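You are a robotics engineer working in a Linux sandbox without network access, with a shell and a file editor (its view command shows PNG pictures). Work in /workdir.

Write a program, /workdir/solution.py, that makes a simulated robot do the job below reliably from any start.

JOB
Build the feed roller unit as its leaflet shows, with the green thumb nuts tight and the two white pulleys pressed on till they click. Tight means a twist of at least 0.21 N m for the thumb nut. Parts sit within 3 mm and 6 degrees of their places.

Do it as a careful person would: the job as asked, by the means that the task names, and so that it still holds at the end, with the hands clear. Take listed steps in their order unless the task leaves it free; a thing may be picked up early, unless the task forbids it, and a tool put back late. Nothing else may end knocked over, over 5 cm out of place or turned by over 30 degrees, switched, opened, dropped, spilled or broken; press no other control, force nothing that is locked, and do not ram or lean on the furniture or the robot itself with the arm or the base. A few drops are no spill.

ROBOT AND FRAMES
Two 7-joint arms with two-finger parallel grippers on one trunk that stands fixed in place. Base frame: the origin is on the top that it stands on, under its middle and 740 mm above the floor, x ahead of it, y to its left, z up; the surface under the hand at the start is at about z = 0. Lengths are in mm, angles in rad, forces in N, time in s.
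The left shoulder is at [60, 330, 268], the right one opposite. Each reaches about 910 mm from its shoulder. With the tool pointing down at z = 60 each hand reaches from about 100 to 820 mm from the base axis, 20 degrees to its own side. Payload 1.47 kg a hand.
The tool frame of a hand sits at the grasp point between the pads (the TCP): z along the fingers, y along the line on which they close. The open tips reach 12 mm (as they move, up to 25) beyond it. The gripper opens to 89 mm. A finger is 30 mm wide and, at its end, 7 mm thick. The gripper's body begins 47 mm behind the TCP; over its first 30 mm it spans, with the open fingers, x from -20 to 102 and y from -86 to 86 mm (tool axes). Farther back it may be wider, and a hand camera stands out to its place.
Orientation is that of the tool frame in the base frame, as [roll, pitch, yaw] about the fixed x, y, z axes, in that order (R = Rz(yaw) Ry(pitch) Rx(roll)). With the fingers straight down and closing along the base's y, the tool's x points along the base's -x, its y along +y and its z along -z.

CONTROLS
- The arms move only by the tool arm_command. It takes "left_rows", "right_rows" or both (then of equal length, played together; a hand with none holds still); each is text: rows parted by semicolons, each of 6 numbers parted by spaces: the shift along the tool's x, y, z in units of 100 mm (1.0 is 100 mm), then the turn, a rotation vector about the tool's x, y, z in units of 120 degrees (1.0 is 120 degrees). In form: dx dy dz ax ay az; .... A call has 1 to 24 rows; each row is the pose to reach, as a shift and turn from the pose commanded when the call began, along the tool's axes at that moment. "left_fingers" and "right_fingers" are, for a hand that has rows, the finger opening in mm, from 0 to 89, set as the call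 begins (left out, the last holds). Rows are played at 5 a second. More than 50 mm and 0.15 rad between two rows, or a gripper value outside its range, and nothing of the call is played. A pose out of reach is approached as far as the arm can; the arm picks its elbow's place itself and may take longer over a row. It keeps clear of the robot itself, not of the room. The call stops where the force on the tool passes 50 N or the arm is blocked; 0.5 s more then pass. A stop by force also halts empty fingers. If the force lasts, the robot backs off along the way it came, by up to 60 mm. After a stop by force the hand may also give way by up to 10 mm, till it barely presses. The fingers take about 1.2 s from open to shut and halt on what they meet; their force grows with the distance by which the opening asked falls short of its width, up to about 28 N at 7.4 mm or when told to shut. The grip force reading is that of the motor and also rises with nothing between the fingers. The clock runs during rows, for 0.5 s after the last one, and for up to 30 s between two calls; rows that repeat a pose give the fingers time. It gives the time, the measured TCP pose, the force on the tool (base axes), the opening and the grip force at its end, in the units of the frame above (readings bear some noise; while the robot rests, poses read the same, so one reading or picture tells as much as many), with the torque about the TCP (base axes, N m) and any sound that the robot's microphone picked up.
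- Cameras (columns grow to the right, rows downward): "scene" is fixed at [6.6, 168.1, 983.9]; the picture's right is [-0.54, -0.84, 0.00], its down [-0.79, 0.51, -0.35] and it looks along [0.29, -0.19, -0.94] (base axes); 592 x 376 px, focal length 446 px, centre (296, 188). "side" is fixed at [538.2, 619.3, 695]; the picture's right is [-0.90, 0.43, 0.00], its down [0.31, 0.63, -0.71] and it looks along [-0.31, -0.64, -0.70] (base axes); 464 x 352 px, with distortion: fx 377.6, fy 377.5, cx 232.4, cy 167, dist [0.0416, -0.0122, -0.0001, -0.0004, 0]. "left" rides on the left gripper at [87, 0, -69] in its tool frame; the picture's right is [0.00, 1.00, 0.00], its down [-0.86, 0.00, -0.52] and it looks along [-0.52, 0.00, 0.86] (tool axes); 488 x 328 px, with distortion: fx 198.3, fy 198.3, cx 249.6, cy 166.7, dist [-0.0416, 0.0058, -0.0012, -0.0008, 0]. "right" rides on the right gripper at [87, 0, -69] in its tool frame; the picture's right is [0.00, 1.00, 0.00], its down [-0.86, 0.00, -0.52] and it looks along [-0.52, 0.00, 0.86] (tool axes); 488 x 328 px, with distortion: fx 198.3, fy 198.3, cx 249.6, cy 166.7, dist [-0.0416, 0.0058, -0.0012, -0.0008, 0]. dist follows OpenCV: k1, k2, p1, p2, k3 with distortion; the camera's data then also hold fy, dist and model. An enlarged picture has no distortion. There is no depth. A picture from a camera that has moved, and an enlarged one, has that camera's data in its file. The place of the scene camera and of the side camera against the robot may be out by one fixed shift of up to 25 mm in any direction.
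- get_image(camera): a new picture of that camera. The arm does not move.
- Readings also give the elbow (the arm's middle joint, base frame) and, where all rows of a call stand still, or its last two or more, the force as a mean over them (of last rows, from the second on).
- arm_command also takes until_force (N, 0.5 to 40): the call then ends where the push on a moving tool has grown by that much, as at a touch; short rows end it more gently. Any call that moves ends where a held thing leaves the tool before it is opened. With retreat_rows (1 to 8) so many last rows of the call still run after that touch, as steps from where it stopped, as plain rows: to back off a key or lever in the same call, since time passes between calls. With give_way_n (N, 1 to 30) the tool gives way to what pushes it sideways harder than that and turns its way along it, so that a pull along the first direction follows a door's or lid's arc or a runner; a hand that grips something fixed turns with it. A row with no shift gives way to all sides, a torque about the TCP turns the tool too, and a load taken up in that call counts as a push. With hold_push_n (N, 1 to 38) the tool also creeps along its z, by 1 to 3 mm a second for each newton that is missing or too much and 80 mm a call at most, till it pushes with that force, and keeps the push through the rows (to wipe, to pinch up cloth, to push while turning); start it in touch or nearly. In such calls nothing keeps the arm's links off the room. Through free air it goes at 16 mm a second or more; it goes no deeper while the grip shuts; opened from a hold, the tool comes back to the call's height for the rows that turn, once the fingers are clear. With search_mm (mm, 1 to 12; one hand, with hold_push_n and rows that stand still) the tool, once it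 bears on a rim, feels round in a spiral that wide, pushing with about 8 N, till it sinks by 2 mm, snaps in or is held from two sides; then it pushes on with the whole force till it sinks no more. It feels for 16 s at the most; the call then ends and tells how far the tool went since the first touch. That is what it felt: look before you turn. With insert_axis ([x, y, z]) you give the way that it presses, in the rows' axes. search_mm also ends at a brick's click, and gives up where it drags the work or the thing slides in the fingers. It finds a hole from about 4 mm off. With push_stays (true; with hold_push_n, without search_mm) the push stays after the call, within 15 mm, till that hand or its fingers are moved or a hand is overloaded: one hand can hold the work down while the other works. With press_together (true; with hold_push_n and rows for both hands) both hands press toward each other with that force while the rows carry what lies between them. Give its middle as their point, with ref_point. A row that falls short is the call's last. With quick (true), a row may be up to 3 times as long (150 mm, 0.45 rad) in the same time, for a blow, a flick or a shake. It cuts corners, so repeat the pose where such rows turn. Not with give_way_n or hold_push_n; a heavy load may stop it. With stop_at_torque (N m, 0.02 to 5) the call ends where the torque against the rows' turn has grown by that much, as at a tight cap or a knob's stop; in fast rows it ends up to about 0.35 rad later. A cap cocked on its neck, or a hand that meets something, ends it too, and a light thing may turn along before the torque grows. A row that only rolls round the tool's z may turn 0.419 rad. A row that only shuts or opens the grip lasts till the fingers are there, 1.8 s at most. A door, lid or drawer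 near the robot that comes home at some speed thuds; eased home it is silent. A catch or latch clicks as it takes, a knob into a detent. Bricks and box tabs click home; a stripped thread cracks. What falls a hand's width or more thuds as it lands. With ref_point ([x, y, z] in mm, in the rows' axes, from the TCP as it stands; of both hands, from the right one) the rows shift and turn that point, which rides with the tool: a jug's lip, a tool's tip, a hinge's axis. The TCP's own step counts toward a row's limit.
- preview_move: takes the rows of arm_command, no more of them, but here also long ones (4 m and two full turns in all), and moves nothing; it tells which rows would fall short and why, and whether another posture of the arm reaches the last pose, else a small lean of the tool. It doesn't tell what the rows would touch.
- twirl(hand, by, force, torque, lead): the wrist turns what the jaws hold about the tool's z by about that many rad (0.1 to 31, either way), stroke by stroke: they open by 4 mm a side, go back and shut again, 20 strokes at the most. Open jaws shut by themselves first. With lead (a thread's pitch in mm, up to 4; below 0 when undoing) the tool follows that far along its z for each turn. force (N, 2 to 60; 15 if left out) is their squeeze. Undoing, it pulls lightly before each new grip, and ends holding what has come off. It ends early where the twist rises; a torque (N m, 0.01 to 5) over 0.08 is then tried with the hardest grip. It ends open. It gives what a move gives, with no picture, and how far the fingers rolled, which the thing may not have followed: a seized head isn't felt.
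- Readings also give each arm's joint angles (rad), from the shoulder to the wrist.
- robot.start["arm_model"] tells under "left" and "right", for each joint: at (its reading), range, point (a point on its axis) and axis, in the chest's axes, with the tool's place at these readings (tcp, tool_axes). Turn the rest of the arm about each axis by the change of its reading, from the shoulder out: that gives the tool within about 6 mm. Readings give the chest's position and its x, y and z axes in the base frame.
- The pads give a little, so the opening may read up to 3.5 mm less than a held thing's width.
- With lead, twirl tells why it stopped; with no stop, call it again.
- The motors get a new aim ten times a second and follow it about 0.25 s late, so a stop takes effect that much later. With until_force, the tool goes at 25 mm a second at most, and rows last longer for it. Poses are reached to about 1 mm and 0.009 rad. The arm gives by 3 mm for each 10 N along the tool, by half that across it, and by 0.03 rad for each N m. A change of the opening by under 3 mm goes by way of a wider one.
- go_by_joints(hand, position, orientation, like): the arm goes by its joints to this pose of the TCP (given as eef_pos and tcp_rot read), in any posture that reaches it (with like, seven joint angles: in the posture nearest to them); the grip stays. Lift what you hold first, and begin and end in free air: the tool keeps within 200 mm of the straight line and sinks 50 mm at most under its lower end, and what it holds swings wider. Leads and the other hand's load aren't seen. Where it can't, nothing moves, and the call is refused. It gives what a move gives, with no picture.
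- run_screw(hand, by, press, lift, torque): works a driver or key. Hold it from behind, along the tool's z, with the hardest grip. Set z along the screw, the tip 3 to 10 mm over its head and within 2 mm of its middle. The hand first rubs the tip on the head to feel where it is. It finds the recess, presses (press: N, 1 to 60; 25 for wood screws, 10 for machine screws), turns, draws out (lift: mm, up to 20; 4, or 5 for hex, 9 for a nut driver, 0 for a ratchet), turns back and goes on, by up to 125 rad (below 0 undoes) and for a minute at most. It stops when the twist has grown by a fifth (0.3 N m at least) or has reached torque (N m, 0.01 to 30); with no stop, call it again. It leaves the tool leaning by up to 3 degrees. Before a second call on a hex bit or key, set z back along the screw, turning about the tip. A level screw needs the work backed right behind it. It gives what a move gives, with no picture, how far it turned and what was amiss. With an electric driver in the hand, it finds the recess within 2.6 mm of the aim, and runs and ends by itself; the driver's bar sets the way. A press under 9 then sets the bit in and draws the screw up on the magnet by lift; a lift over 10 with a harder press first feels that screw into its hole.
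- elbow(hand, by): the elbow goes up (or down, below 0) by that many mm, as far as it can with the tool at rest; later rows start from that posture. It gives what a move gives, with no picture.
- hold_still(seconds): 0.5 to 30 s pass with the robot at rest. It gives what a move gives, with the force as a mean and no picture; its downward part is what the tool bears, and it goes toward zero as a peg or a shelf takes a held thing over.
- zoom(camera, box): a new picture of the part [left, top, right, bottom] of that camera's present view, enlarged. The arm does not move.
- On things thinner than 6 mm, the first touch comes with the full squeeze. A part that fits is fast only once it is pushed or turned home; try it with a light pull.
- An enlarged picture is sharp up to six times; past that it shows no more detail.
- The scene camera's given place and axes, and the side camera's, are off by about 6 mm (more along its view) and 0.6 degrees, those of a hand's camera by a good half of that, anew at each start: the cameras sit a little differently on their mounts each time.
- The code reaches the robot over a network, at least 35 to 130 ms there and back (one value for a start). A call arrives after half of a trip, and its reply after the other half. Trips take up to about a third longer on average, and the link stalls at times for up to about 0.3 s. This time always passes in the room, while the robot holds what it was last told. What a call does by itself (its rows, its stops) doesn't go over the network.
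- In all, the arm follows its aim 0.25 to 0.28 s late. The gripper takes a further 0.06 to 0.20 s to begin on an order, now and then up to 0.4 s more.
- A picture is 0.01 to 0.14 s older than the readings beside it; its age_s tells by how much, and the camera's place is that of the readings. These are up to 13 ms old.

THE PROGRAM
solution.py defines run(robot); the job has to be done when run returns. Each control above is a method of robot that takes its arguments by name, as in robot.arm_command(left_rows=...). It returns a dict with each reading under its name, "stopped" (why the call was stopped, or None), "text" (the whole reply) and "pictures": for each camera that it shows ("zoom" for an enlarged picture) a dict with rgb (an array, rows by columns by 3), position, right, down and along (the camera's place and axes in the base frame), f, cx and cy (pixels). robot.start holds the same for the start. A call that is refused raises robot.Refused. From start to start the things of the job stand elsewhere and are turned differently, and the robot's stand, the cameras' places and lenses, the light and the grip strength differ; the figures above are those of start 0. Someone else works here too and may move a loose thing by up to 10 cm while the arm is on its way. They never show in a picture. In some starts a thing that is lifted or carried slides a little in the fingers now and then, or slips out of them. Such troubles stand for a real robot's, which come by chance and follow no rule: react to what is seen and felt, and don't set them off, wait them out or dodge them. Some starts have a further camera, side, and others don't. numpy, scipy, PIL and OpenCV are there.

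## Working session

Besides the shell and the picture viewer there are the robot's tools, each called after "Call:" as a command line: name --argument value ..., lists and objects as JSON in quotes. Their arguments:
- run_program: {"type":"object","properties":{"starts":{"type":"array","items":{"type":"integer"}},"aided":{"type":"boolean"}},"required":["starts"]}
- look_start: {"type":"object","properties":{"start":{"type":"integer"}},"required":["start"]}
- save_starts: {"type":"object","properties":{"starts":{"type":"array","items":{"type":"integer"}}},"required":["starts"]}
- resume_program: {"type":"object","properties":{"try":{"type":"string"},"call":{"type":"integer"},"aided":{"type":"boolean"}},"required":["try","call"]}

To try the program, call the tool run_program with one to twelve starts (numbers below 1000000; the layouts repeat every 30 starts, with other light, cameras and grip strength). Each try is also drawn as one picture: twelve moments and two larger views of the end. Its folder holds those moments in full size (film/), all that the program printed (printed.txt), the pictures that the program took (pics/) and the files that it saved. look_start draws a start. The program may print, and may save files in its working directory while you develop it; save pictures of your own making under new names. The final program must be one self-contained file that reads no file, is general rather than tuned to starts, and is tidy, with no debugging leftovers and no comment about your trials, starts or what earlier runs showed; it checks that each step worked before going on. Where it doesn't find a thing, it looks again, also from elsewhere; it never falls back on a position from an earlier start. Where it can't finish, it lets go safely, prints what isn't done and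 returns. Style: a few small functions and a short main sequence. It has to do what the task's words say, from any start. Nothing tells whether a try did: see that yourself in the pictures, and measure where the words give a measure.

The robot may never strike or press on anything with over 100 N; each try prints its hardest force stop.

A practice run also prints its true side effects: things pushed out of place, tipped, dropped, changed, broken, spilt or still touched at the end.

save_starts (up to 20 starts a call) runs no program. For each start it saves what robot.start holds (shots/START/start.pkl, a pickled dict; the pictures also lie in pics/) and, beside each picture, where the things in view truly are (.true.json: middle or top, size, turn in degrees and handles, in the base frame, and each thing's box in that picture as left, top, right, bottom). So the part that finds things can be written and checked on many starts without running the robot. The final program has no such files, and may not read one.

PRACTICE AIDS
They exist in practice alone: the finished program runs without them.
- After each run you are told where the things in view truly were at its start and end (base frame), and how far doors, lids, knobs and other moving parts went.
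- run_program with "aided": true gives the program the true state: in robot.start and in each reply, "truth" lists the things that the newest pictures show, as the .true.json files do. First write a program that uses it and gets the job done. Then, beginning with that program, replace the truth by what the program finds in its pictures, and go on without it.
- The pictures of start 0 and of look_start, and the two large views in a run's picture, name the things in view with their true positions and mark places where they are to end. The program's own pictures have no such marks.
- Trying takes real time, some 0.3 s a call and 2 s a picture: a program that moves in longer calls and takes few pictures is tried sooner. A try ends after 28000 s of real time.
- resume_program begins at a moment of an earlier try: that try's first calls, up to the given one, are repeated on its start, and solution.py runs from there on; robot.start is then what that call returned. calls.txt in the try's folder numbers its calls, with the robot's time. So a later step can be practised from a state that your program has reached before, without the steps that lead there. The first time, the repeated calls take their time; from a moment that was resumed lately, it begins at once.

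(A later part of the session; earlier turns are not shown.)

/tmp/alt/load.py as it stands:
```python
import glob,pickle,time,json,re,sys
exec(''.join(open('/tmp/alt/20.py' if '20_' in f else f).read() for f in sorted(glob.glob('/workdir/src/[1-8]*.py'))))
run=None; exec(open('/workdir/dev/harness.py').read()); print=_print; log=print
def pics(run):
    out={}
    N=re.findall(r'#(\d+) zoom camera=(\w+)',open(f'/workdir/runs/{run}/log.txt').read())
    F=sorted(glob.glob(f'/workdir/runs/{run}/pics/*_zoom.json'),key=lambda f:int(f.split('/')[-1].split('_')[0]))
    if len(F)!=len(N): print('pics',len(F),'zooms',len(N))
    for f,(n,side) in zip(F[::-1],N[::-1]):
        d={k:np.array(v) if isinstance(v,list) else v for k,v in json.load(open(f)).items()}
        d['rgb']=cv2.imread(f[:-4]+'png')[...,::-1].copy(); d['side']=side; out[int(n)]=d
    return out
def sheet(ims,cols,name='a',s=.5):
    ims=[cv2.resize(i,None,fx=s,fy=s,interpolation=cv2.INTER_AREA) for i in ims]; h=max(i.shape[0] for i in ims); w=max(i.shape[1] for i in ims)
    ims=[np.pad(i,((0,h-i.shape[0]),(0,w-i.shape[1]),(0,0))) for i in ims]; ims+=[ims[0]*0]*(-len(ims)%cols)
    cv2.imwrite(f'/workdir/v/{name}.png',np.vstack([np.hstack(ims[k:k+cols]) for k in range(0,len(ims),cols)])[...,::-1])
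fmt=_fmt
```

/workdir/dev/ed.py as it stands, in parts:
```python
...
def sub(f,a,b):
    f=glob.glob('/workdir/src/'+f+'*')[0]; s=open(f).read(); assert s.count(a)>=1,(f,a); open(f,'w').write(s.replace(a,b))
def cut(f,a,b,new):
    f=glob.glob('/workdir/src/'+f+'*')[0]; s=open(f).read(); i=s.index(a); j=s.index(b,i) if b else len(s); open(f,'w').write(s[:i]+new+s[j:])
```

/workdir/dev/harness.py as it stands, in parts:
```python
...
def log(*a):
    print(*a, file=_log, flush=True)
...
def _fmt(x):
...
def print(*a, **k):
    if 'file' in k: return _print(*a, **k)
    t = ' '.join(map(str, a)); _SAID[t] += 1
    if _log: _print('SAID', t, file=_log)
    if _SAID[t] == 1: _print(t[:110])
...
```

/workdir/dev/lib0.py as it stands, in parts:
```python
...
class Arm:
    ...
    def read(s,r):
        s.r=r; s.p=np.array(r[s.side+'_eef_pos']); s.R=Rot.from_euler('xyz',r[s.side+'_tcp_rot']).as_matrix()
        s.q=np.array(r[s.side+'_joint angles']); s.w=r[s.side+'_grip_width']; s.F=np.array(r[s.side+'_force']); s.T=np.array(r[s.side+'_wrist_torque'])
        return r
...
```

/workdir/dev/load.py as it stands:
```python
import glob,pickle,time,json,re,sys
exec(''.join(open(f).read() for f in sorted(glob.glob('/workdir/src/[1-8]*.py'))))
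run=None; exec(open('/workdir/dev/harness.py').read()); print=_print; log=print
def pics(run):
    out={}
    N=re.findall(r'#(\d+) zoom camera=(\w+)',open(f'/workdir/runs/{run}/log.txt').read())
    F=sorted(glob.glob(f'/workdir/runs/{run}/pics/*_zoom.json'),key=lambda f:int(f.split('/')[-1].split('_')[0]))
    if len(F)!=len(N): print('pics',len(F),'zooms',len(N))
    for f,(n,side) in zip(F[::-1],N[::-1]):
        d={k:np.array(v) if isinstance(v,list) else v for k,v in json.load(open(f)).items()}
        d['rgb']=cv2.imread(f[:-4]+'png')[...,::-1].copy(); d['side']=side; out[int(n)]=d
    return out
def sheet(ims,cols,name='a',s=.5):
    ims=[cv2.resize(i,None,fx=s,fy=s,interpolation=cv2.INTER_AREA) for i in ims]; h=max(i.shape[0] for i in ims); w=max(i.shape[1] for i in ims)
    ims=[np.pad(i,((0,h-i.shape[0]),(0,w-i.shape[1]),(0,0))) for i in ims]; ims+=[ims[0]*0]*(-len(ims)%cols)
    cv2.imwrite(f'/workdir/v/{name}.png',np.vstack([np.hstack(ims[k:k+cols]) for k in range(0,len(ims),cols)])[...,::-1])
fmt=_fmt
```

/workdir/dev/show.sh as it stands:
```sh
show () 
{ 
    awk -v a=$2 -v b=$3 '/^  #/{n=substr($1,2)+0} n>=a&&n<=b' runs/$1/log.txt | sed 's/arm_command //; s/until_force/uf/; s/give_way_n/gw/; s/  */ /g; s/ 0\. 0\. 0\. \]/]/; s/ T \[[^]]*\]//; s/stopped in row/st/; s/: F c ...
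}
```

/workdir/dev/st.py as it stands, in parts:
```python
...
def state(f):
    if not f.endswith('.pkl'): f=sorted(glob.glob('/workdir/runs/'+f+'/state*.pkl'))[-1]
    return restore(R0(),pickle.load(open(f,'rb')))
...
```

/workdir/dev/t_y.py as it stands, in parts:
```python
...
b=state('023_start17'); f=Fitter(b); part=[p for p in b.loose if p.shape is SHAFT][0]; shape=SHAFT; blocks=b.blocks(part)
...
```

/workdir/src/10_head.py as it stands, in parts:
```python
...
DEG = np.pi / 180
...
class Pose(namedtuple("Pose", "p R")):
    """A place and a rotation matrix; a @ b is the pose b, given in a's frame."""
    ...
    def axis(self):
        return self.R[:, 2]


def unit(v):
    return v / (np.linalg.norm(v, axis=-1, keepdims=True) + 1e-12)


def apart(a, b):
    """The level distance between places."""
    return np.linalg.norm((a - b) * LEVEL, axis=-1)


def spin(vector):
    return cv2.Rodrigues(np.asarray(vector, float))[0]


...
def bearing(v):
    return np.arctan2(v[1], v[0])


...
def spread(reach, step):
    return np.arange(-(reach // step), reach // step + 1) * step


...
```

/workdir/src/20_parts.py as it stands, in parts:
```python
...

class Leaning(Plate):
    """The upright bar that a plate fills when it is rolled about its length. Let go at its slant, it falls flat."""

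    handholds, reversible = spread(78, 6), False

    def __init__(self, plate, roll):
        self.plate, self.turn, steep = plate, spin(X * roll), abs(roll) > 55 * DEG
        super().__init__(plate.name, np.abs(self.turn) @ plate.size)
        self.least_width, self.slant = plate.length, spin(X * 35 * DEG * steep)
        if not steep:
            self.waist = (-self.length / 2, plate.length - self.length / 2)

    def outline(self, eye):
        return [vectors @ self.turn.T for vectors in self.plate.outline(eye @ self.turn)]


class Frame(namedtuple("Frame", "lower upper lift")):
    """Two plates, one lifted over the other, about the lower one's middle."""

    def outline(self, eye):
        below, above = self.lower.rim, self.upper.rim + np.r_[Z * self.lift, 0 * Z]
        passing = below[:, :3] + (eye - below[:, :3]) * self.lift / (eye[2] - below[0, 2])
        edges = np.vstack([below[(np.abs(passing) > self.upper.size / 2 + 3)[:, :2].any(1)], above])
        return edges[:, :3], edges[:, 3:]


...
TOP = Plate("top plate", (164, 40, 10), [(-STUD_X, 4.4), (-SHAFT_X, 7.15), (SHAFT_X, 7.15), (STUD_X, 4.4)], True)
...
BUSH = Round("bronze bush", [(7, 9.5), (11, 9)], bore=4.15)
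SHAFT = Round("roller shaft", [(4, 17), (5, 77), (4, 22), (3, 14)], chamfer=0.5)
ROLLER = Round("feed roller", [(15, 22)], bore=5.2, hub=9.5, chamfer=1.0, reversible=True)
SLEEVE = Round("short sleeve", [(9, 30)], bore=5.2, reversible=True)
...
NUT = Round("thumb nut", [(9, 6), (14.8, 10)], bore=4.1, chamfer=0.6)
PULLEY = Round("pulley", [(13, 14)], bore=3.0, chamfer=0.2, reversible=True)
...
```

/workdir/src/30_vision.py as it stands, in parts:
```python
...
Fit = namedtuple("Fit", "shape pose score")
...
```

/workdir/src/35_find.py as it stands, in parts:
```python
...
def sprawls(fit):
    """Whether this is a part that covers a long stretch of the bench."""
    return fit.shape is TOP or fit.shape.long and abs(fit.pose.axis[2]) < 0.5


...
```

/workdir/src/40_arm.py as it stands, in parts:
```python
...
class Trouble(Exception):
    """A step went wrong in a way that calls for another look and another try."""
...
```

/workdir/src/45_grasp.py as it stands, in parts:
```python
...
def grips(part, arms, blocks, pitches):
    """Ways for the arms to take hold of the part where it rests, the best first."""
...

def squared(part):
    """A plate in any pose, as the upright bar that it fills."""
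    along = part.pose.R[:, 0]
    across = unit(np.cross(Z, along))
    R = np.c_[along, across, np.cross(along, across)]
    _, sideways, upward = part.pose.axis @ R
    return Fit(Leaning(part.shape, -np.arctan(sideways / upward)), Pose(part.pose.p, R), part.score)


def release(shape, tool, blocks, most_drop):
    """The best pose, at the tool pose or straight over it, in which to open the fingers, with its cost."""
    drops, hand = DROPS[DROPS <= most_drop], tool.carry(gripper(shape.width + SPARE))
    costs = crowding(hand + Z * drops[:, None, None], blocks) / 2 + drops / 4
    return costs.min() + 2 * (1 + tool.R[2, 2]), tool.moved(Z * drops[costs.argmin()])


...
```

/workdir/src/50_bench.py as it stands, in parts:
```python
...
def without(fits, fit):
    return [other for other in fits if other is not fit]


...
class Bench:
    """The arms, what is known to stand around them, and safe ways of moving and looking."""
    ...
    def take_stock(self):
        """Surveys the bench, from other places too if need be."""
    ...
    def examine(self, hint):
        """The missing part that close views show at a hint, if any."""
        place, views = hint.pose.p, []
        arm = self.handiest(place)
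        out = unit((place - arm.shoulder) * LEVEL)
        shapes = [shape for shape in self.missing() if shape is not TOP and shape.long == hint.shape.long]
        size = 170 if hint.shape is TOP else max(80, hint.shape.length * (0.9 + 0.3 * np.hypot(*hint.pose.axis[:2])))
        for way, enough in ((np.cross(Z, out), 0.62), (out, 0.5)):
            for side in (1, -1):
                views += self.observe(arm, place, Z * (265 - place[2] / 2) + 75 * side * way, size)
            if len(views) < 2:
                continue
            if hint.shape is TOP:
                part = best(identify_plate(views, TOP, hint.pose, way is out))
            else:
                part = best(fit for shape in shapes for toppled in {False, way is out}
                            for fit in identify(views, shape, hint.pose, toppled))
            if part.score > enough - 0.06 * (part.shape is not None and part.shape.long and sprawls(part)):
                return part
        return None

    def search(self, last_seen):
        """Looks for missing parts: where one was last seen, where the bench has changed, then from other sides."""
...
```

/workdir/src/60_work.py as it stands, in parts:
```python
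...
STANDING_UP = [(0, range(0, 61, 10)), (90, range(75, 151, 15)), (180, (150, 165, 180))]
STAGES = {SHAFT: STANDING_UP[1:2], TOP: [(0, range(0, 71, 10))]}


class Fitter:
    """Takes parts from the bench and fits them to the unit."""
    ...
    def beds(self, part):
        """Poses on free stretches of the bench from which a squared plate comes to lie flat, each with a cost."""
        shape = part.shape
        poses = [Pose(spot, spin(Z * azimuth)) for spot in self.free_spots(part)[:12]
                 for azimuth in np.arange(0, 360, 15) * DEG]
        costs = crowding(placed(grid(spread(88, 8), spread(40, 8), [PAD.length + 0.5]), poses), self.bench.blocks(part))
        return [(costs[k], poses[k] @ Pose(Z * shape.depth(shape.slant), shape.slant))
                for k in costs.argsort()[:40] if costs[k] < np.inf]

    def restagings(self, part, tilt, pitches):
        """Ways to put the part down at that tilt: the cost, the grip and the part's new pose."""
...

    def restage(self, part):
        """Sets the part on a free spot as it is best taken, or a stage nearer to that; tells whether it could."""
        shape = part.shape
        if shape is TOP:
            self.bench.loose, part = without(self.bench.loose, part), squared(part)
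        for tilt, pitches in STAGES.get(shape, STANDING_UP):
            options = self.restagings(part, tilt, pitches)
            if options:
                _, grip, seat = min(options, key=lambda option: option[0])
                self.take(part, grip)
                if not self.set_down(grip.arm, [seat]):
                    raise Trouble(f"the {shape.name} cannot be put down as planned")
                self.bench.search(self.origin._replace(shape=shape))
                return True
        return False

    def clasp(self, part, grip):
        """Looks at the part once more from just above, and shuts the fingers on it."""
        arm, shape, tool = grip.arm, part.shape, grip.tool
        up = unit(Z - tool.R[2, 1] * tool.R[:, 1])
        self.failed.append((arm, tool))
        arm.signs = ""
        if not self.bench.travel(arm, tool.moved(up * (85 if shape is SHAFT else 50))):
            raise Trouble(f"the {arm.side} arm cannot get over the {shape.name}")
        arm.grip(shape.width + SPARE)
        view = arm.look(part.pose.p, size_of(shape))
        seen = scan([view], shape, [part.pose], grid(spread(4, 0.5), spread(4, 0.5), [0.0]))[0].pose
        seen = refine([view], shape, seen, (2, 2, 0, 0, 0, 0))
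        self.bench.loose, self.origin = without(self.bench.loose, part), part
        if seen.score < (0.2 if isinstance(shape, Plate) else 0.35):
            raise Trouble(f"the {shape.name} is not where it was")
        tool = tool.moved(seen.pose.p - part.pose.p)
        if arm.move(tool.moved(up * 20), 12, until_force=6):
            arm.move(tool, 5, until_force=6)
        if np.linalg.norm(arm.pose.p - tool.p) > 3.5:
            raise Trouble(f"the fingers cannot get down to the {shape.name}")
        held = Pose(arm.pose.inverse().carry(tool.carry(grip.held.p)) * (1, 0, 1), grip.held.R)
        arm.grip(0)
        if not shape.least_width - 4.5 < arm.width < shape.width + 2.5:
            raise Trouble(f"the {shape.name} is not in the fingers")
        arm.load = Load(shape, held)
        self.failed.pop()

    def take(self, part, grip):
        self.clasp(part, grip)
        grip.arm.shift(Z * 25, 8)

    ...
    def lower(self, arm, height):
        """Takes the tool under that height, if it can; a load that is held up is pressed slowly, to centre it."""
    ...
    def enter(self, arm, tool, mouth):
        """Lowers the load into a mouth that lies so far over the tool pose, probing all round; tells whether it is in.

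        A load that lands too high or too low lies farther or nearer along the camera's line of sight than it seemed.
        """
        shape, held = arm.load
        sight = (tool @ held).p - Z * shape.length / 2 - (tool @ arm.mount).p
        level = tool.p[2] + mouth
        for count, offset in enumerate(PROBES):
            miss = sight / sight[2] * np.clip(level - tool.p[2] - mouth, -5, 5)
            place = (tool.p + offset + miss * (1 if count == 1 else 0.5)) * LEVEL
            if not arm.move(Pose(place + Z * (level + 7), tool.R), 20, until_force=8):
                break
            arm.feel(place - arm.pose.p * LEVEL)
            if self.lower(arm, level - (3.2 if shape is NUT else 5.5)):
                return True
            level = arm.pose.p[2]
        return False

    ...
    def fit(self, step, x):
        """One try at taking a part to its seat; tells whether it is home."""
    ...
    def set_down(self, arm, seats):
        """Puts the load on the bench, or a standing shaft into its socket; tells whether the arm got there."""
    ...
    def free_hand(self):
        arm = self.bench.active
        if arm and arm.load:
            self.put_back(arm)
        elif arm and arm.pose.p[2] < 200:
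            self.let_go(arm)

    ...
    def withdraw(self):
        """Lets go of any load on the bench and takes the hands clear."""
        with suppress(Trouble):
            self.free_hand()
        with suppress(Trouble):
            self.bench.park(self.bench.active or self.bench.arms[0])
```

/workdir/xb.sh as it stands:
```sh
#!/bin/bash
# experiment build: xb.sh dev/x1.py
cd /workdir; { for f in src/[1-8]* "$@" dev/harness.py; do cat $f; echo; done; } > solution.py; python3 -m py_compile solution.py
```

```bash
cd /workdir; cat dev/ed.py; cat src/30_vision.py | sed -n '/^def scan/,$p'; sed -n '/^def sprawls/,/^def /p;/^def in_fingers/,/^def /p;/^def identify(/,/^def /p' src/35_find.py; . dev/show.sh; show 033_start70 925 940
```

```text
import re,glob
def sub(f,a,b):
    f=glob.glob('/workdir/src/'+f+'*')[0]; s=open(f).read(); assert s.count(a)>=1,(f,a); open(f,'w').write(s.replace(a,b))
def cut(f,a,b,new):
    f=glob.glob('/workdir/src/'+f+'*')[0]; s=open(f).read(); i=s.index(a); j=s.index(b,i) if b else len(s); open(f,'w').write(s[:i]+new+s[j:])
def scan(views, shape, poses, shifts):
    """Each pose at its best shift, the best first."""
    fits = []
    for pose in poses:
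        scores = np.mean([view.agreement(shape, pose, shifts) for view in views], axis=0)
        fits.append(Fit(shape, pose.moved(shifts[scores.argmax()]), scores.max()))
    return sorted(fits, key=lambda fit: -fit.score)


def refine(views, shape, pose, give, axes=np.eye(3), reaches=(2.0, 1.5, 1.0, 0.8, 0.6, 0.6)):
    """Draws the outline onto the edges; give is how far it may shift along and turn about the axes."""
    freedom, total = np.kron(np.eye(2), axes) * give, np.zeros(6)
    for reach in reaches:
        found = [view.nearest_edges(shape, pose, reach) for view in views]
        points, across, offset, weight = (np.concatenate(column) for column in zip(*found))
        slope, step = np.c_[across, np.cross(points - pose.p, across)] @ freedom, np.zeros(6)
        for _ in range(4):
            weighted = slope.T * weight / (1 + ((offset - slope @ step) / (0.35 * reach)) ** 2)
            step = np.linalg.solve(weighted @ slope + np.eye(6), weighted @ offset - total)
        total, twist = total + step, freedom @ step
        pose = Pose(pose.p + twist[:3], spin(twist[3:]) @ pose.R)
    return Fit(shape, pose, np.mean(weight * np.exp(-((offset - slope @ step) / 0.35) ** 2)))


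def resting(shape, place, support, tilts, turns):
    """Poses of a part on a support at that height, at each tilt and so many azimuths."""
    poses = []
    for tilt in tilts:
        half = shape.reversible and tilt == 90
        for k in range(1 if tilt % 180 == 0 else turns // 2 if half else turns):
            R = leaning(2 * np.pi * k / turns, tilt * DEG)
            poses.append(Pose(np.array([place[0], place[1], support + shape.depth(R)]), R))
    return poses


def calibrate(views, base):
    """The camera's error on its mount and the base plate's fit, from several views of the plate."""
    sightings = []
    for view in views:
        rough = scan([view], BASE, [base], grid(spread(14, 1.0), spread(14, 1.0), [0.0]))[0].pose
        seen = refine([view], BASE, rough, (5, 5, 5, 0.02, 0.02, 0.05), reaches=(3, 3, 2, 1.5, 1, 1)).pose
        points, across, offset, weight = view.nearest_edges(BASE, seen, 0.8)
        pixels = view.project(points + offset[:, None] * across)
        sightings.append((seen.inverse().carry(points), pixels, unit(view.project(points + across) - pixels), weight))

    def placed(x):
        return Pose(base.p + x[6:9], spin(Z * x[9]) @ base.R)

    def misfit(x):
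        gaps = [x[:6] / (30, 30, 30, 0.1, 0.1, 0.1)]
        for view, (points, pixels, normal, weight) in zip(views, sightings):
            view.correct(x[:6])
            gaps.append(((view.project(placed(x).carry(points)) - pixels) * normal).sum(1) * weight)
        return np.concatenate(gaps)

    x = np.zeros(10)
    for scale in (3.0, 0.5):
        x = least_squares(misfit, x, loss="cauchy", f_scale=scale, x_scale="jac").x
    for view in views:
        view.correct(x[:6])
    return x[:6], refine(views, BASE, placed(x), np.zeros(6), reaches=(0.8,))

def identify(views, shape, hint, toppled):
    """Fits of the part to close views of a hint: standing on either end, or else toppled."""
    shifts, give = grid(spread(16, 0.8), spread(16, 0.8), spread(4, 1.3)), 0.12 if toppled else 0.01
    if not toppled:
        ends, reach = (0,) if shape.reversible else (0, 180), 32 if shape.long else 16
        shifts = grid(spread(reach, 0.8), spread(reach, 0.8), spread(4, 1.3))
        kinds = [[pose for support in (1, 9, 17) for pose in resting(shape, hint.p, support, ends, 1)]]
    elif shape.long:
        return identify_rod(views, shape, hint) if abs(hint.axis[2]) < 0.5 else []
    elif max(suits(view.tint(hint.p + shifts[None, ::7]), shape).mean() for view in views) > 0.05:
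        slants = (15, 30, 45, 65) + (() if shape.reversible else (115, 150, 165))
        kinds = [[pose for support in (1, 9, 17) for pose in resting(shape, hint.p, support, tilts, turns)]
                 for tilts, turns in (((90,), 60), (slants, 24))]
    else:
        kinds = []
    return [settle(views, shape, fit.pose, give) for poses in kinds for fit in scan(views, shape, poses, shifts)[:12]]


def identify_plate(views, shape, hint, toppled):
def in_fingers(view, shape, pose, tool):
    """The fit of a held part as it was gripped, or slid and turned between the pads if that is clearly better."""
    axes, pivot, sight = tool.R, Pose(tool.carry(Z * 20), tool.R), unit(pose.p - view.eye)
    still = best(refine([view], shape, pose.moved(axes @ shift), (2, 0.5, 0, 0.003, 0.02, 0.003), axes)
                 for shift in grid(spread(3, 1.5), spread(3, 0.5), [0]))
    poses = [pivot @ Pose(shift, spin(Y * turn)) @ pivot.inverse() @ pose for turn in spread(0.28, 0.035)
             for shift in grid(spread(6, 3), [(still.pose.p - pose.p) @ axes[:, 1]], spread(6, 3))]
    fits = [still]
    for rough in scan([view], shape, poses, grid(spread(1.5, 0.5), spread(0.5, 0.5), [0]) @ axes.T)[:40]:
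        _, slid, score = refine([view], shape, rough.pose, (2, 0.5, 2, 0.003, 0.04, 0.003), axes)
        doubt = (1.2 + 0.45 * abs((slid.p - still.pose.p) @ sight)) / max(shape.length, 16)
        fits.append(Fit(shape, slid, score - 0.04 - doubt - np.linalg.norm(slid.axis - pose.axis) / 10))
    return best(fits)


def best(fits):
def sprawls(fit):
    """Whether this is a part that covers a long stretch of the bench."""
    return fit.shape is TOP or fit.shape.long and abs(fit.pose.axis[2]) < 0.5


def distinct(fits, distance=15.0):
 #925 right_rows=6:[ -0.08 0. -165.45] -> t1829 p [522.7, -158.8, 222.9] F [-0.6, 0.4, -0.9] w 28.7 26.8 
 #926 go_by_joints hand=right position=[262.11 176.43 221.53] orientation=[-3.14 0. 1.57] -> t1833 p [262.2, 176.4, 220.9] F [0.0, 0.1, 0.5] w 28.7 27.0 
 #927 right_rows=2:[ 0. 0. 30.01] -> t1834 p [262.1, 177.7, 190.5] F [0.2, 0.2, 0.0] w 28.7 27.6 
 #928 zoom camera=right box=[169 153 332 262]
 fits in_hand [nut [259.3 174. 164.5] t0/-121 s0.47 | nut [261.7 176.8 167.1] t1/-94 s0.82]
 held [-1.01 0. 25.97] -> [-2.49 -0.47 0. ] [ 0. -0.14 0. ]
 #929 uf=8 right_rows=2:[ 2.42 0.47 23.99 -0. 0.14 -0. ] -> t1839 p [263.4, 179.2, 167.0] F [-0.2, -0.3, -1.0] w 28.7 26.8 
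 #930 uf=5 gw=1.5 right_rows=1:[-0.35 -0.82 -0.] -> t1840 p [262.5, 178.5, 166.9] F [-0.5, 0.1, -0.7] w 28.7 26.6 
 #931 uf=5 gw=1.5 right_rows=5:[-0.03 -0. 13.07] -> t1841 p [262.3, 178.6, 156.8] F [0.8, 1.2, 0.5] w 28.7 26.8 st 5
== enter right [262.6 178.9 147.5] ax[ 0. 0.1 -57.3] 13.00 -> True cpu0 #931
 #932 twirl hand=right by=31 force=15 torque=0.28 lead=1.25 -> t1863 p [262.5, 178.3, 154.0] F [-0.2, -0.2, -0.2] w 0.0 21.7 the grip shut on nothing {'heard': 'thud', 'f
 #933 right_rows=1:[0. 0. 0. 0. 0. 0.] right_fingers=9.0 -> t1864 p [262.5, 178.3, 154.0] F [-0.1, -0.3, 0.3] w 8.0 0.1 
 #934 right_rows=4:[ 0. 0.05 -30.] -> t1866 p [262.1, 178.8, 183.6] F [-0.4, -0.6, -0.5] w 8.0 0.0 
 #935 right_rows=2:[ 0. 0.05 -31.41] -> t1867 p [262.4, 178.2, 214.6] F [-0.1, 0.6, 0.0] w 8.0 0.0 
 #936 go_by_joints hand=right position=[248.57 150.34 301.12] orientation=[-3.14 0.21 2.88] -> t1869 p [248.9, 150.7, 301.7] F [-0.2, -0.1, 0.3] w 8.0 0.1 
 #937 zoom camera=right box=[219 66 324 136]
 #938 zoom camera=right box=[139 22 315 141]
 #939 go_by_joints hand=right position=[272.41 174.68 301.12] orientation=[3.14 0.21 0. ] -> t1873 p [272.4, 174.3, 301.7] F [0.9, -0.4, 0.9] w 8.0 0.1 
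 #940 zoom camera=right box=[198 69 301 139]
```

```bash
cd /workdir; grep -h "#932 \|#931 " runs/033_start70/log.txt | cut -c1-900; . dev/show.sh; show 033_start70 884 890;  show 033_start70 912 924; cat > dev/nuts.py <<'E'
import re,glob,numpy as np
for f in sorted(glob.glob('/workdir/runs/03[0-9]_*/log.txt')):
    L=open(f).read().split('\n'); nut=False; out=[]
    for k,l in enumerate(L):
        if l.startswith('>> fit'): nut='thumb nut' in l
        if nut and l.startswith('== enter'):
            z=float(re.findall(r'\[([^\]]*)\]',l)[0].split()[2]); j=k-1; zs=[]
            while not L[j].startswith('   held'):
                if 'stopped in row' in L[j] or j==k-1: zs.append(round(z+13-float(re.search(r' p \[[^\]]*, ([-\d.]+)\]',L[j]).group(1)),1))
                j-=1
            tw=[]; j=k+1
            while 'twirl' in L[j] or 'twirl' in L[j+1]:
                if 'twirl' in L[j]: tw.append(round(z+13-float(re.search(r' p \[[^\]]*, ([-\d.]+)\]',L[j]).group(1)),1)); last=L[j]
                j+=1
            out.append('%s%s tw%s%s'%(zs[::-1],'' if 'True' in l else 'F',tw,'' if tw and 'torque asked' in last else ' !!'))
    print(f.split('/')[-2],' ; '.join(out))
E
python3 dev/nuts.py
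```

```text
  #931 arm_command until_force=5 give_way_n=1.5 right_rows=5:[-0.03 -0.   13.07  0.    0.    0.  ] -> t1841 p [262.3, 178.6, 156.8] F [0.8, 1.2, 0.5] T [0.01, 0.02, 0.01] w 28.7 26.8 stopped in row 5: F changed by as much as was asked; the commanded pose now lies on the row's line, as far alo {'stopped in row 5 (right hand)': "the force on the tool changed by as much as was asked; the commanded pose now lies on the row's line, as far along as the tool got"}
  #932 twirl hand=right by=31 force=15 torque=0.28 lead=1.25 -> t1863 p [262.5, 178.3, 154.0] F [-0.2, -0.2, -0.2] T [-0.01, -0.01, -0.03] w 0.0 21.7 the grip shut on nothing {'heard': 'thud', 'fingers rolled': 3.665, 'strokes': 2}
 #884 zoom camera=right box=[196 131 301 201]
 #885 uf=6 right_rows=3:[ 0.13 0.02 30.] -> t1760 p [514.7, -158.5, 53.2] F [1.1, 0.4, -0.5] w 37.7 0.0 
 #886 uf=6 right_rows=4:[ 0.01 0. 20.] -> t1762 p [517.6, -158.7, 32.3] F [0.6, 0.2, 0.1] w 37.7 0.1 
 #887 right_rows=1:[0. 0. 0. 0. 0. 0.] right_fingers=0.0 -> t1763 p [517.6, -158.7, 32.3] F [0.1, 0.2, -0.2] w 28.5 26.4 
 fits clasp nut [ 517.6 -157. 7.6] t0/-81 s0.74
== clasp -> None cpu0 #887
 #888 right_rows=4:[ -0.01 0. -25.] -> t1764 p [517.4, -158.1, 57.2] F [-0.1, -0.9, -0.4] w 28.5 27.6 
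 #889 right_rows=6:[ -0.09 0.03 -162.71] -> t1767 p [519.9, -159.2, 220.5] F [0.0, 0.2, 0.5] w 0.0 21.6 st 6: the held thing left the tool
SAID the thumb nut slipped out of the fingers
 #890 right_rows=1:[0. 0. 0. 0. 0. 0.] right_fingers=9.0 -> t1768 p [520.0, -159.1, 220.7] F [-0.9, -1.5, -0.1] w 7.9 0.1 
 #912 go_by_joints hand=right position=[ 491.66 -173.9 215.42] orientation=[3.14 0. 1.57] -> t1811 p [492.1, -174.2, 214.7] F [-0.3, -0.3, 0.0] w 7.9 0.0 
 #913 right_rows=1:[ 0. 0. 15.92] -> t1811 p [492.1, -171.6, 199.0] F [0.2, 0.4, -0.4] w 7.9 0.0 
 #914 zoom camera=right box=[224 81 315 142]
 #915 go_by_joints hand=right position=[ 500.01 -151.78 199.5 ] orientation=[ 3.14 0. -1.05] -> t1815 p [499.8, -151.8, 199.1] F [1.1, 0.3, 0.6] w 7.9 0.1 
 #916 zoom camera=right box=[195 82 286 143]
 fits examine nut [ 520.7 -157.7 6.1] t0/-95 s0.72
== examine nut [ 517.6 -156.8 7.6] t0/-81 s0.76 -> nut [ 520.7 -157.7 6.1] t0/-95 s0.72 cpu1 #916
== search -> None cpu1 #916
>> fit thumb nut 66.00
== direct_grip nut [143.3 421.7 6.5] t0/-35 s0.77 thumb nut 66.00 [0] -> None cpu0 #916
== direct_grip nut [ 520.7 -157.7 6.1] t0/-95 s0.72 thumb nut 66.00 [0] -> grip 2.5 right pitch 0 tool [ 520.7 -157.7 31.1] tilt 0 yaw -96 held [ 0. 0. 24.9] cpu0 #916
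>> clasp nut [ 520.7 -157.7 6.1] t0/-95 s0.72 grip 2.5 right pitch 0 tool [ 520.7 -157.7 31.1] tilt 0 yaw -96 held [ 0. 0. 24.9]
 #917 go_by_joints hand=right position=[ 520.68 -157.67 195.59] orientation=[ 3.14 0. -1.68] -> t1818 p [520.8, -158.2, 195.1] F [-0.2, 0.5, -0.5] w 7.9 0.2 
 #918 right_rows=6:[ 0.06 -0. 114.51] -> t1820 p [519.2, -156.2, 80.8] F [0.2, 0.4, -0.5] w 7.9 0.1 
 #919 right_rows=1:[0. 0. 0. 0. 0. 0.] right_fingers=37.6 -> t1821 p [518.8, -156.4, 80.4] F [0.5, -0.6, 0.5] w 38.0 0.1 
 #920 zoom camera=right box=[195 131 300 202]
 #921 uf=6 right_rows=3:[-0.55 -0.46 30.] -> t1823 p [521.7, -156.2, 51.2] F [0.3, 0.2, 0.5] w 38.0 0.0 
 #922 uf=6 right_rows=4:[ 0.01 0. 20.] -> t1824 p [521.3, -158.2, 32.1] F [-0.2, -0.2, 0.7] w 38.0 0.0 
 #923 right_rows=1:[0. 0. 0. 0. 0. 0.] right_fingers=0.0 -> t1826 p [521.5, -158.2, 30.9] F [-0.2, -1.0, -0.2] w 28.7 26.9 
 fits clasp nut [ 521.2 -157.2 6.1] t0/-95 s0.70
== clasp -> None cpu0 #923
 #924 right_rows=4:[ -0.01 0. -25.] -> t1827 p [522.0, -158.4, 56.2] F [0.1, 0.5, -0.2] w 28.7 27.0 
030_start43 [5.0] tw[8.5, 14.3, 14.8] ; [3.2, 3.5] tw[6.8, 12.3, 12.7]
030_start48 [4.7] tw[8.0, 13.0, 13.3] ; [4.8] tw[8.0, 14.1, 15.4]
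030_start49 [5.1] tw[9.4, 13.3, 13.7] ; [4.2] tw[8.2, 13.8, 14.3]
030_start50 [4.4] tw[8.1, 13.7, 14.7] ; [5.4] tw[10.0, 14.1, 15.0]
030_start53 [1.6, 5.2] tw[8.9, 13.6, 14.2] ; [4.6] tw[9.1, 12.2, 13.0]
030_start56 
030_start57 [6.2] tw[10.4, 13.7, 14.2] ; [-4.2, -4.3, -4.2, -4.2, -4.2, -4.2, -4.1, -4.0, -4.3, -3.9, -4.0, -4.2, -4.0, -3.9, -4.0, -4.0]F tw[] !! ; [-4.0, -4.0, -4.0, -4.0, -4.0, -3.8, -3.8, -4.0, 0.5] tw[3.3, 13.4, 14.3]
030_start58 [5.0] tw[8.0, 13.4, 14.9] ; [4.7] tw[9.3, 13.1, 14.1]
030_start59 [4.2] tw[5.3, 13.2, 15.1] ; [3.7] tw[7.6, 12.5, 12.7]
030_start71 [2.1, 5.5] tw[10.2, 13.0, 13.9] ; [4.7] tw[8.6, 14.5, 14.5]
030_start77 [4.7] tw[7.7, 12.3, 14.0] ; [5.6] tw[9.4, 12.8, 13.7]
030_start82 [5.4] tw[9.5, 13.3, 15.6] ; [5.2] tw[8.4, 12.8, 13.4]
031_start60 [-0.4, 3.5] tw[7.6, 12.6, 13.5] ; [5.6] tw[8.4, 13.8, 14.1]
031_start61 [5.6] tw[10.3, 14.2, 14.5] ; [4.8] tw[8.4, 13.9, 14.2]
031_start62 [4.9] tw[8.8, 13.0, 12.9] ; [5.4] tw[9.5, 13.1, 13.8]
031_start67 [4.9] tw[6.0, 12.2, 14.4] ; [4.9] tw[8.3, 14.1, 15.5]
031_start70 [5.2] tw[8.5, 14.0, 14.7] ; [1.2, 5.6] tw[8.1, 13.0, 14.5]
031_start72 [-3.0, 1.5] tw[4.7, 12.8, 14.0] ; [4.5] tw[8.8, 13.5, 13.9]
031_start74 [3.6] tw[6.8, 13.4, 15.1] ; [4.1] tw[8.0, 13.4, 13.6]
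031_start75 [4.8] tw[6.8, 12.2, 12.9] ; [5.8] tw[9.2, 13.1, 14.5]
031_start76 [0.9, 4.6] tw[7.8, 13.6, 14.5] ; [5.5] tw[9.2, 13.4, 13.8]
031_start84 [5.3] tw[9.5, 14.1, 14.6] ; [5.2] tw[8.9, 12.7, 14.3]
031_start85 [-2.5, 2.1] tw[6.4, 11.8, 12.3] ; [4.9] tw[9.2, 11.9, 12.9]
031_start86 
032_start86 
033_start62 [4.5] tw[8.6, 13.4, 14.6] ; [5.2] tw[9.0, 13.8, 15.8]
033_start70 [3.7] tw[6.5] !! ; [4.5] tw[7.9, 12.1, 13.8] ; [5.2] tw[8.5, 13.9, 15.6]
033_start74 [3.7] tw[7.9, 13.8, 15.7] ; [-1.1, -1.4, -1.3, -1.3, -1.0, 3.5] tw[5.5, 14.0, 14.9]
033_start75 [3.7] tw[5.0, 13.1, 14.2] ; [5.9] tw[10.4, 14.7, 15.9]
033_start76 [4.7] tw[8.7, 12.6, 12.9] ; [1.7, 5.1] tw[9.2, 12.4, 12.7]
033_start84 [4.4] tw[7.9, 12.0, 13.4] ; [3.4] tw[7.6, 12.8, 14.2]
033_start85 [6.0] tw[10.2, 12.8, 13.0] ; [4.8] tw[8.5, 13.5, 15.0]
033_start86 [5.7] tw[9.4, 11.7, 12.7]
```

```bash
cd /workdir; cp -r src dev/src_033; python3 - <<'E'
import sys; sys.path.insert(0,'/workdir/dev')
from ed import *
sub('60','''            if self.lower(arm, level - (3.2 if shape is NUT else 5.5)):
''','''            if self.lower(arm, level - 5.5) or shape is NUT and arm.pose.p[2] < level - 3.2:
''')
cut('20','class Leaning(Plate)','class Frame','''class Leaning(Plate):
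    """The upright bar that a part fills when it is rolled about its x. A plate let go at its slant falls flat."""

    reversible = False

    def __init__(self, part, roll):
        self.part, self.turn, steep = part, spin(X * roll), abs(roll) > 55 * DEG
        super().__init__(part.name, np.abs(self.turn) @ np.ptp(part.corners, axis=0))
        self.least_width, self.slant = part.length, spin(X * 35 * DEG * (steep and isinstance(part, Plate)))
        self.handholds = spread(self.size[0] / 2 - 4, 6)
        if not steep:
            self.waist = (-self.length / 2, part.length - self.length / 2)

    def outline(self, eye):
        return [vectors @ self.turn.T for vectors in self.part.outline(eye @ self.turn)]


''')
cut('45','def squared','def release','''def squared(part):
    """A plate in any pose, or a turned part on its side, as the upright bar that it fills."""
    along = part.pose.R[:, 0] if part.shape is TOP else unit(np.cross(Z, part.pose.axis))
    across = unit(np.cross(Z, along))
    R = np.c_[along, across, np.cross(along, across)]
    _, sideways, upward = part.pose.axis @ R
    roll = np.arctan(sideways / upward) if part.shape is TOP else np.arctan2(sideways, upward)
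    return Fit(Leaning(part.shape, -roll), Pose(part.pose.p, R), part.score)


''')
E
cat > dev/t_foot.py <<'E'
from st import *
for run,n in (('033_start86',948),('033_start84',1006)):
    fs=sorted(glob.glob(f'/workdir/runs/{run}/state*.pkl'))
    f=[f for f in fs if int(f[-8:-4])>=n][0]; b=state(f); F=Fitter(b)
    part=[p for p in b.loose if abs(p.pose.axis[2])<.3][0]; print(fmt(part))
    b.loose=without(b.loose,part); sq=squared(part)
    G=F.grips(sq,range(-70,71,10))
    for g in G[:6]: print('   ',fmt(g))
    t=time.time(); O=F.restagings(sq,0,range(0,71,10)); print(len(O),time.time()-t)
    if O: c,g,s=min(O,key=lambda o:o[0]); print(c,fmt(g),fmt(s),bearing(s.R[:,0])/DEG)
E
cd dev; python3 t_foot.py
```

```text
nut [ 423.5 -250.4   14.7] t89/91 s0.65
    grip 1.9 right pitch -20 tool [ 410.7 -250.5   42.1] tilt 20 yaw 1 held [ 2.7  0.  30.1]
    grip 2.0 right pitch -10 tool [ 413.1 -250.5   42.5] tilt 10 yaw 1 held [ 5.4  0.  29.2]
    grip 2.1 right pitch -20 tool [ 413.  -250.5   40.7] tilt 20 yaw 1 held [ 1.  0. 28.]
    grip 2.3 right pitch -10 tool [ 415.2 -250.5   41.8] tilt 10 yaw 1 held [ 3.5  0.  28.1]
    grip 2.4 right pitch -30 tool [ 408.3 -250.5   41.5] tilt 30 yaw 1 held [-0.2  0.  30.8]
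    grip 2.4 left pitch 20 tool [ 410.7 -250.5   42.1] tilt 20 yaw -179 held [-2.7  0.  30.1]
272 1.1796255111694336
2.1352464018075064 grip 1.9 right pitch -20 tool [ 410.7 -250.5   42.1] tilt 20 yaw 1 held [ 2.7  0.  30.1] [180.  139.4  22.9] ax[ 0.   0.  57.3] 29.999999999999996
bush [418.9 101.2  10.7] t90/90 s0.62
    grip 2.7 right pitch -20 tool [405.4 101.3  37.1] tilt 20 yaw -0 held [ 3.6  0.  29.3]
    grip 2.8 right pitch -10 tool [405.3 101.3  36.7] tilt 10 yaw 180 held [-17.9   0.   23.3]
    grip 2.8 right pitch 20 tool [405.4 101.3  37.1] tilt 20 yaw 180 held [-3.6  0.  29.3]
    grip 2.9 right pitch -10 tool [406.4 101.2  36.3] tilt 10 yaw -0 held [ 7.9  0.  27.3]
    grip 2.9 right pitch 10 tool [406.4 101.2  36.3] tilt 10 yaw 180 held [-7.9  0.  27.3]
    grip 2.9 right pitch -30 tool [403.2 101.3  35.5] tilt 30 yaw -0 held [ 1.2  0.  29.3]
237 0.9429948329925537
2.916703631675418 grip 2.8 right pitch -10 tool [405.3 101.3  36.7] tilt 10 yaw 180 held [-17.9   0.   23.3] [340.  -40.1  11. ] ax[ 0.   0.  57.3] 90.0
```

```bash
cd /workdir; python3 - <<'E'
import sys; sys.path.insert(0,'/workdir/dev')
from ed import *
cut('20','class Leaning(Plate)','class Frame','''class Leaning(Plate):
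    """The upright bar that a part fills when it is rolled about its x. A plate let go at its slant falls flat."""

    handholds, reversible, slant = (0.0,), False, np.eye(3)

    def __init__(self, part, roll):
        self.part, self.turn, steep = part, spin(X * roll), abs(roll) > 55 * DEG
        super().__init__(part.name, np.abs(self.turn) @ np.ptp(part.corners, axis=0))
        self.least_width = part.length
        if isinstance(part, Round):
            self.waist = part.steps[:, 0].min() * np.array([-1, 1])
        else:
            self.handholds, self.slant = spread(78, 6), spin(X * 35 * DEG * steep)
            self.waist = self.waist if steep else (-self.length / 2, part.length - self.length / 2)

    def outline(self, eye):
        return [vectors @ self.turn.T for vectors in self.part.outline(eye @ self.turn)]


''')
cut('60','    def restage(self','    def clasp','''    def stages(self, part):
        """Ways to see and move a part, the most useful first; a lying one may at last be taken by its end faces."""
        if part.shape is not TOP:
            yield from ((part, *stage) for stage in (STANDING_UP[1:2] if part.shape is SHAFT else STANDING_UP))
        if part.shape is TOP or abs(part.pose.axis[2]) < 0.5 and not part.shape.long:
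            yield squared(part), 0, range(0, 71, 10)

    def restage(self, part):
        """Sets the part on a free spot as it is best taken, or a stage nearer to that; tells whether it could."""
        self.bench.loose = without(self.bench.loose, part)
        for form, tilt, pitches in self.stages(part):
            options = self.restagings(form, tilt, pitches)
            if options:
                _, grip, seat = min(options, key=lambda option: option[0])
                self.take(form, grip)
                if not self.set_down(grip.arm, [seat]):
                    raise Trouble(f"the {part.shape.name} cannot be put down as planned")
                self.bench.search(self.origin._replace(shape=part.shape))
                return True
        self.bench.loose.append(part)
        return False

''')
sub('60','''STAGES = {SHAFT: STANDING_UP[1:2], TOP: [(0, range(0, 71, 10))]}
''','')
E
grep -n "origin\|\.loose" src/*.py
```

```text
src/50_bench.py:54:        self.loose, self.done, self.hints, self.refuted = [], [], [], []
src/50_bench.py:61:        blocks = [fit.shape.block(fit.pose) for fit in without(self.loose + self.fitted() + self.hints, but)]
src/50_bench.py:262:        return KIT - Counter(fit.shape for fit in self.loose + self.fitted())
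src/50_bench.py:278:        others = self.loose + self.fitted() + [other for other in self.refuted if other.shape is fit.shape]
src/50_bench.py:295:                self.loose.append(part)
src/60_work.py:14:        self.bench, self.failed, self.origin = bench, [], None
src/60_work.py:62:                for other in without(self.bench.loose, part) if other.shape not in (TOP, SHAFT)]
src/60_work.py:69:            self.bench.loose = [part for part in self.bench.loose if part.shape is not parts[0].shape]
src/60_work.py:119:        self.bench.loose = without(self.bench.loose, part)
src/60_work.py:127:                self.bench.search(self.origin._replace(shape=part.shape))
src/60_work.py:129:        self.bench.loose.append(part)
src/60_work.py:144:        self.bench.loose, self.origin = without(self.bench.loose, part), part
src/60_work.py:247:            parts = [part for part in self.bench.loose if part.shape is shape]
src/60_work.py:266:        strays = [part for part in self.bench.loose if plate.offsets(part.pose.p)[0] < 5 and part.shape is not TOP]
src/60_work.py:336:        self.origin = Fit(shape, tool @ arm.load.held, 1.0)
src/60_work.py:343:        shape, pose, _ = self.origin
src/60_work.py:344:        spots = [spot + Z * shape.depth(pose.R) for spot in self.free_spots(self.origin)[:3]]
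src/60_work.py:364:                    self.bench.search(self.origin)
```

```bash
cd /workdir; python3 - <<'E'
import sys; sys.path.insert(0,'/workdir/dev')
from ed import *
sub('50','''    return [other for other in fits if other is not fit]
''','''    return [other for other in fits if fit is None or (other.pose.p != fit.pose.p).any()]
''')
sub('60','''        self.bench.loose = without(self.bench.loose, part)
        for form''','''        for form''')
sub('60','''        self.bench.loose.append(part)
        return False
''','''        return False
''')
sub('50','''            if part.score > enough - 0.06 * (part.shape is not None and part.shape.long and sprawls(part)):
''','''            if part.score > enough - 0.06 * (part.shape is not None and sprawls(part)):
''')
sub('60','from which a squared plate comes to lie flat','from which a squared part comes to lie flat')
E
grep -n "without(" src/*.py | cut -c1-150; cd dev; python3 t_foot.py; cd ..; grep -h "^== examine plate" runs/03[0-3]*/log.txt | sed 's/.*-> //; s/ cpu.*//' | awk '{print $NF}' | sort | uniq -c | tr '\n' ' '; grep -h "fits examine plate" runs/03[0-3]*/log.txt | awk '{s=substr($NF,2)+0; if (s<0.63) print}' | sed 's/  */ /g' | sort -t's' -k3 | head -60
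```

```text
src/50_bench.py:11:def without(fits, fit):
src/50_bench.py:61:        blocks = [fit.shape.block(fit.pose) for fit in without(self.loose + self.fitted() + self.hints, but)]
src/50_bench.py:300:            hints = without(hints, hint)
src/60_work.py:62:                for other in without(self.bench.loose, part) if other.shape not in (TOP, SHAFT)]
src/60_work.py:142:        self.bench.loose, self.origin = without(self.bench.loose, part), part
nut [ 423.5 -250.4   14.7] t89/91 s0.65
    grip 2.7 right pitch -20 tool [ 413.  -250.5   37.8] tilt 20 yaw 1 held [ 2.   0.  25.3]
    grip 2.8 right pitch -10 tool [ 413.4 -250.5   37.6] tilt 10 yaw 1 held [ 6.   0.  24.3]
    grip 3.1 right pitch -30 tool [ 412.6 -250.5   37.6] tilt 30 yaw 1 held [-2.   0.  25.3]
    grip 3.2 left pitch 20 tool [ 413.  -250.5   37.8] tilt 20 yaw -179 held [-2.   0.  25.3]
    grip 3.2 left pitch -20 tool [ 413.  -250.5   37.8] tilt 20 yaw 1 held [ 2.   0.  25.3]
    grip 3.3 left pitch 30 tool [ 412.6 -250.5   37.6] tilt 30 yaw -179 held [ 2.   0.  25.3]
245 0.9288489818572998
2.885539895133078 grip 2.8 right pitch -10 tool [ 413.4 -250.5   37.6] tilt 10 yaw 1 held [ 6.   0.  24.3] [180.  139.4  22.9] ax[ 0.   0.  57.3] 0.0
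bush [418.9 101.2  10.7] t90/90 s0.62
    grip 4.0 right pitch -50 tool [408.8 101.2  34.9] tilt 50 yaw -0 held [-12.    0.   23.3]
    grip 4.1 right pitch 10 tool [406.8 101.2  33.3] tilt 10 yaw 180 held [-8.   0.  24.3]
    grip 4.3 right pitch -10 tool [406.8 101.2  33.3] tilt 10 yaw -0 held [ 8.   0.  24.3]
    grip 4.4 right pitch -10 tool [415.2 101.2  36.1] tilt 10 yaw 180 held [-8.   0.  24.3]
    grip 4.5 left pitch -50 tool [408.8 101.2  34.9] tilt 50 yaw -0 held [-12.    0.   23.3]
    grip 4.5 right pitch -20 tool [404.6 101.3  32.5] tilt 20 yaw -0 held [ 6.   0.  25.3]
226 0.9109995365142822
4.360753303606773 grip 4.1 right pitch 10 tool [406.8 101.2  33.3] tilt 10 yaw 180 held [-8.   0.  24.3] [260.  239.9  19. ] ax[ 0.   0.  57.3] -45.000000000000014
     27 None       1 s0.50       1 s0.51       1 s0.52       1 s0.53       1 s0.54       2 s0.55       2 s0.56       1 s0.58       1 s0.60       1 s0.62       1 s0.63       7 s0.64       1 s0.65       4 s0.66       4 s0.67       2 s0.68       4 s0.69       5 s0.71       5 s0.72       2 s0.73       2 s0.74       5 s0.75       2 s0.76       1 s0.78       2 s0.79       1 s0.80       1 s0.81       2 s0.82       3 s0.83       1 s0.84       1 s0.86       1 s0.87       1 s0.89  fits examine plate [396.1 42.8 46. ] t89/-10 s0.15
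 fits examine plate [ 399.9 -121.6 10.9] t10/-171 s0.18
 fits examine plate [319.7 114.4 52.1] t69/179 s0.18
 fits examine plate [316.5 138.3 11.2] t0/-93 s0.19
 fits examine plate [314.5 104.2 19.5] t79/-175 s0.20
 fits examine plate [328.3 -57.1 1.6] t0/-25 s0.21
 fits examine plate [331.8 440.4 13.1] t5/107 s0.22
 fits examine plate [310.4 -37.5 37.2] t83/9 s0.23
 fits examine plate [ 322.6 -229.4 3.1] t1/-93 s0.27
 fits examine plate [162.7 138.5 13.3] t3/-154 s0.31
 fits examine plate [ 331.3 -197.9 4.6] t0/30 s0.36
 fits examine plate [ 462.9 -177.1 11. ] t0/-165 s0.36
 fits examine plate [287.5 -63.3 3.5] t5/-5 s0.40
 fits examine plate [407.7 -95.1 5.7] t0/-17 s0.50
 fits examine plate [ 358.7 -121.8 5.1] t2/3 s0.52
 fits examine plate [371.9 -89.1 5.4] t1/3 s0.52
 fits examine plate [372. -89. 5.5] t1/-0 s0.52
 fits examine plate [372. -89.1 5.4] t1/-2 s0.53
 fits examine plate [ 406.4 -120.6 13.1] t6/111 s0.54
 fits examine plate [372. -88.9 5.3] t1/16 s0.54
 fits examine plate [407.6 -95. 5.5] t1/4 s0.54
 fits examine plate [ 358.7 -121.8 5.4] t0/7 s0.57
 fits examine plate [ 334.5 -190.4 4.7] t0/4 s0.58
 fits examine plate [345.1 125.9 2.6] t1/-127 s0.59
 fits examine plate [349.5 94.7 3.5] t1/-8 s0.61
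 fits examine plate [ 382.1 -190.5 4.2] t0/19 s0.62
 fits examine plate [199.9 69.5 12.9] t1/19 s0.62
```

```bash
cd /workdir; cat > dev/x_foot.py <<'E'

# ---- lays small parts against the leaflet's foot and has them stood up again
def run(robot):
    bench = Bench(robot); F = Fitter(bench); bench.take_stock()
    board = min((b for b in bench.fixtures if b.slope), key=lambda b: apart(b.centre, bench.base.p))
    foot = board.centre[0] - 95 + 4
    def latest(shape):
        return min((p for p in bench.loose if p.shape is shape), key=lambda p: apart(p.pose.p, F.origin.pose.p))
    def foot_beds(part):
        r = part.shape.length / 2
        return [(abs(dy) / 50, Pose(np.array([foot - .52 * r - 1.5, board.centre[1] + dy + off, r]), spin(Z * a)))
                for dy in spread(90, 30) for a in (0, np.pi)]
    rng = np.random.default_rng()
    for shape in [(BUSH, ROLLER, SLEEVE, NUT, PULLEY)[k] for k in rng.permutation(5)]:
        off = rng.uniform(-90, 90)
        try:
            F.failed = []
            F.stages = lambda part: [(part, *STANDING_UP[1])]
            if not any(map(F.restage, [p for p in bench.loose if p.shape is shape])): log('SAID no lay', shape.name); continue
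            part = latest(shape)
            if abs(part.pose.axis[2]) > .5: log('SAID fell over', _fmt(part)); continue
            F.stages = lambda part: [(squared(part), 0, range(0, 71, 10))]; F.beds = foot_beds
            ok = F.restage(part); del F.stages, F.beds
            log('SAID at foot', ok, foot, _fmt(latest(shape)))
            for _ in range(4):
                part = latest(shape)
                if (abs(part.pose.axis[2]) if shape.reversible else part.pose.axis[2]) > .99: break
                ok = F.restage(part); log('SAID then', ok, _fmt(latest(shape)))
                if not ok: break
        except Trouble as t:
            print(t); F.free_hand(); bench.search(F.origin)
    F.withdraw()
E
./xb.sh dev/x_foot.py
```

```text
(no output)
```

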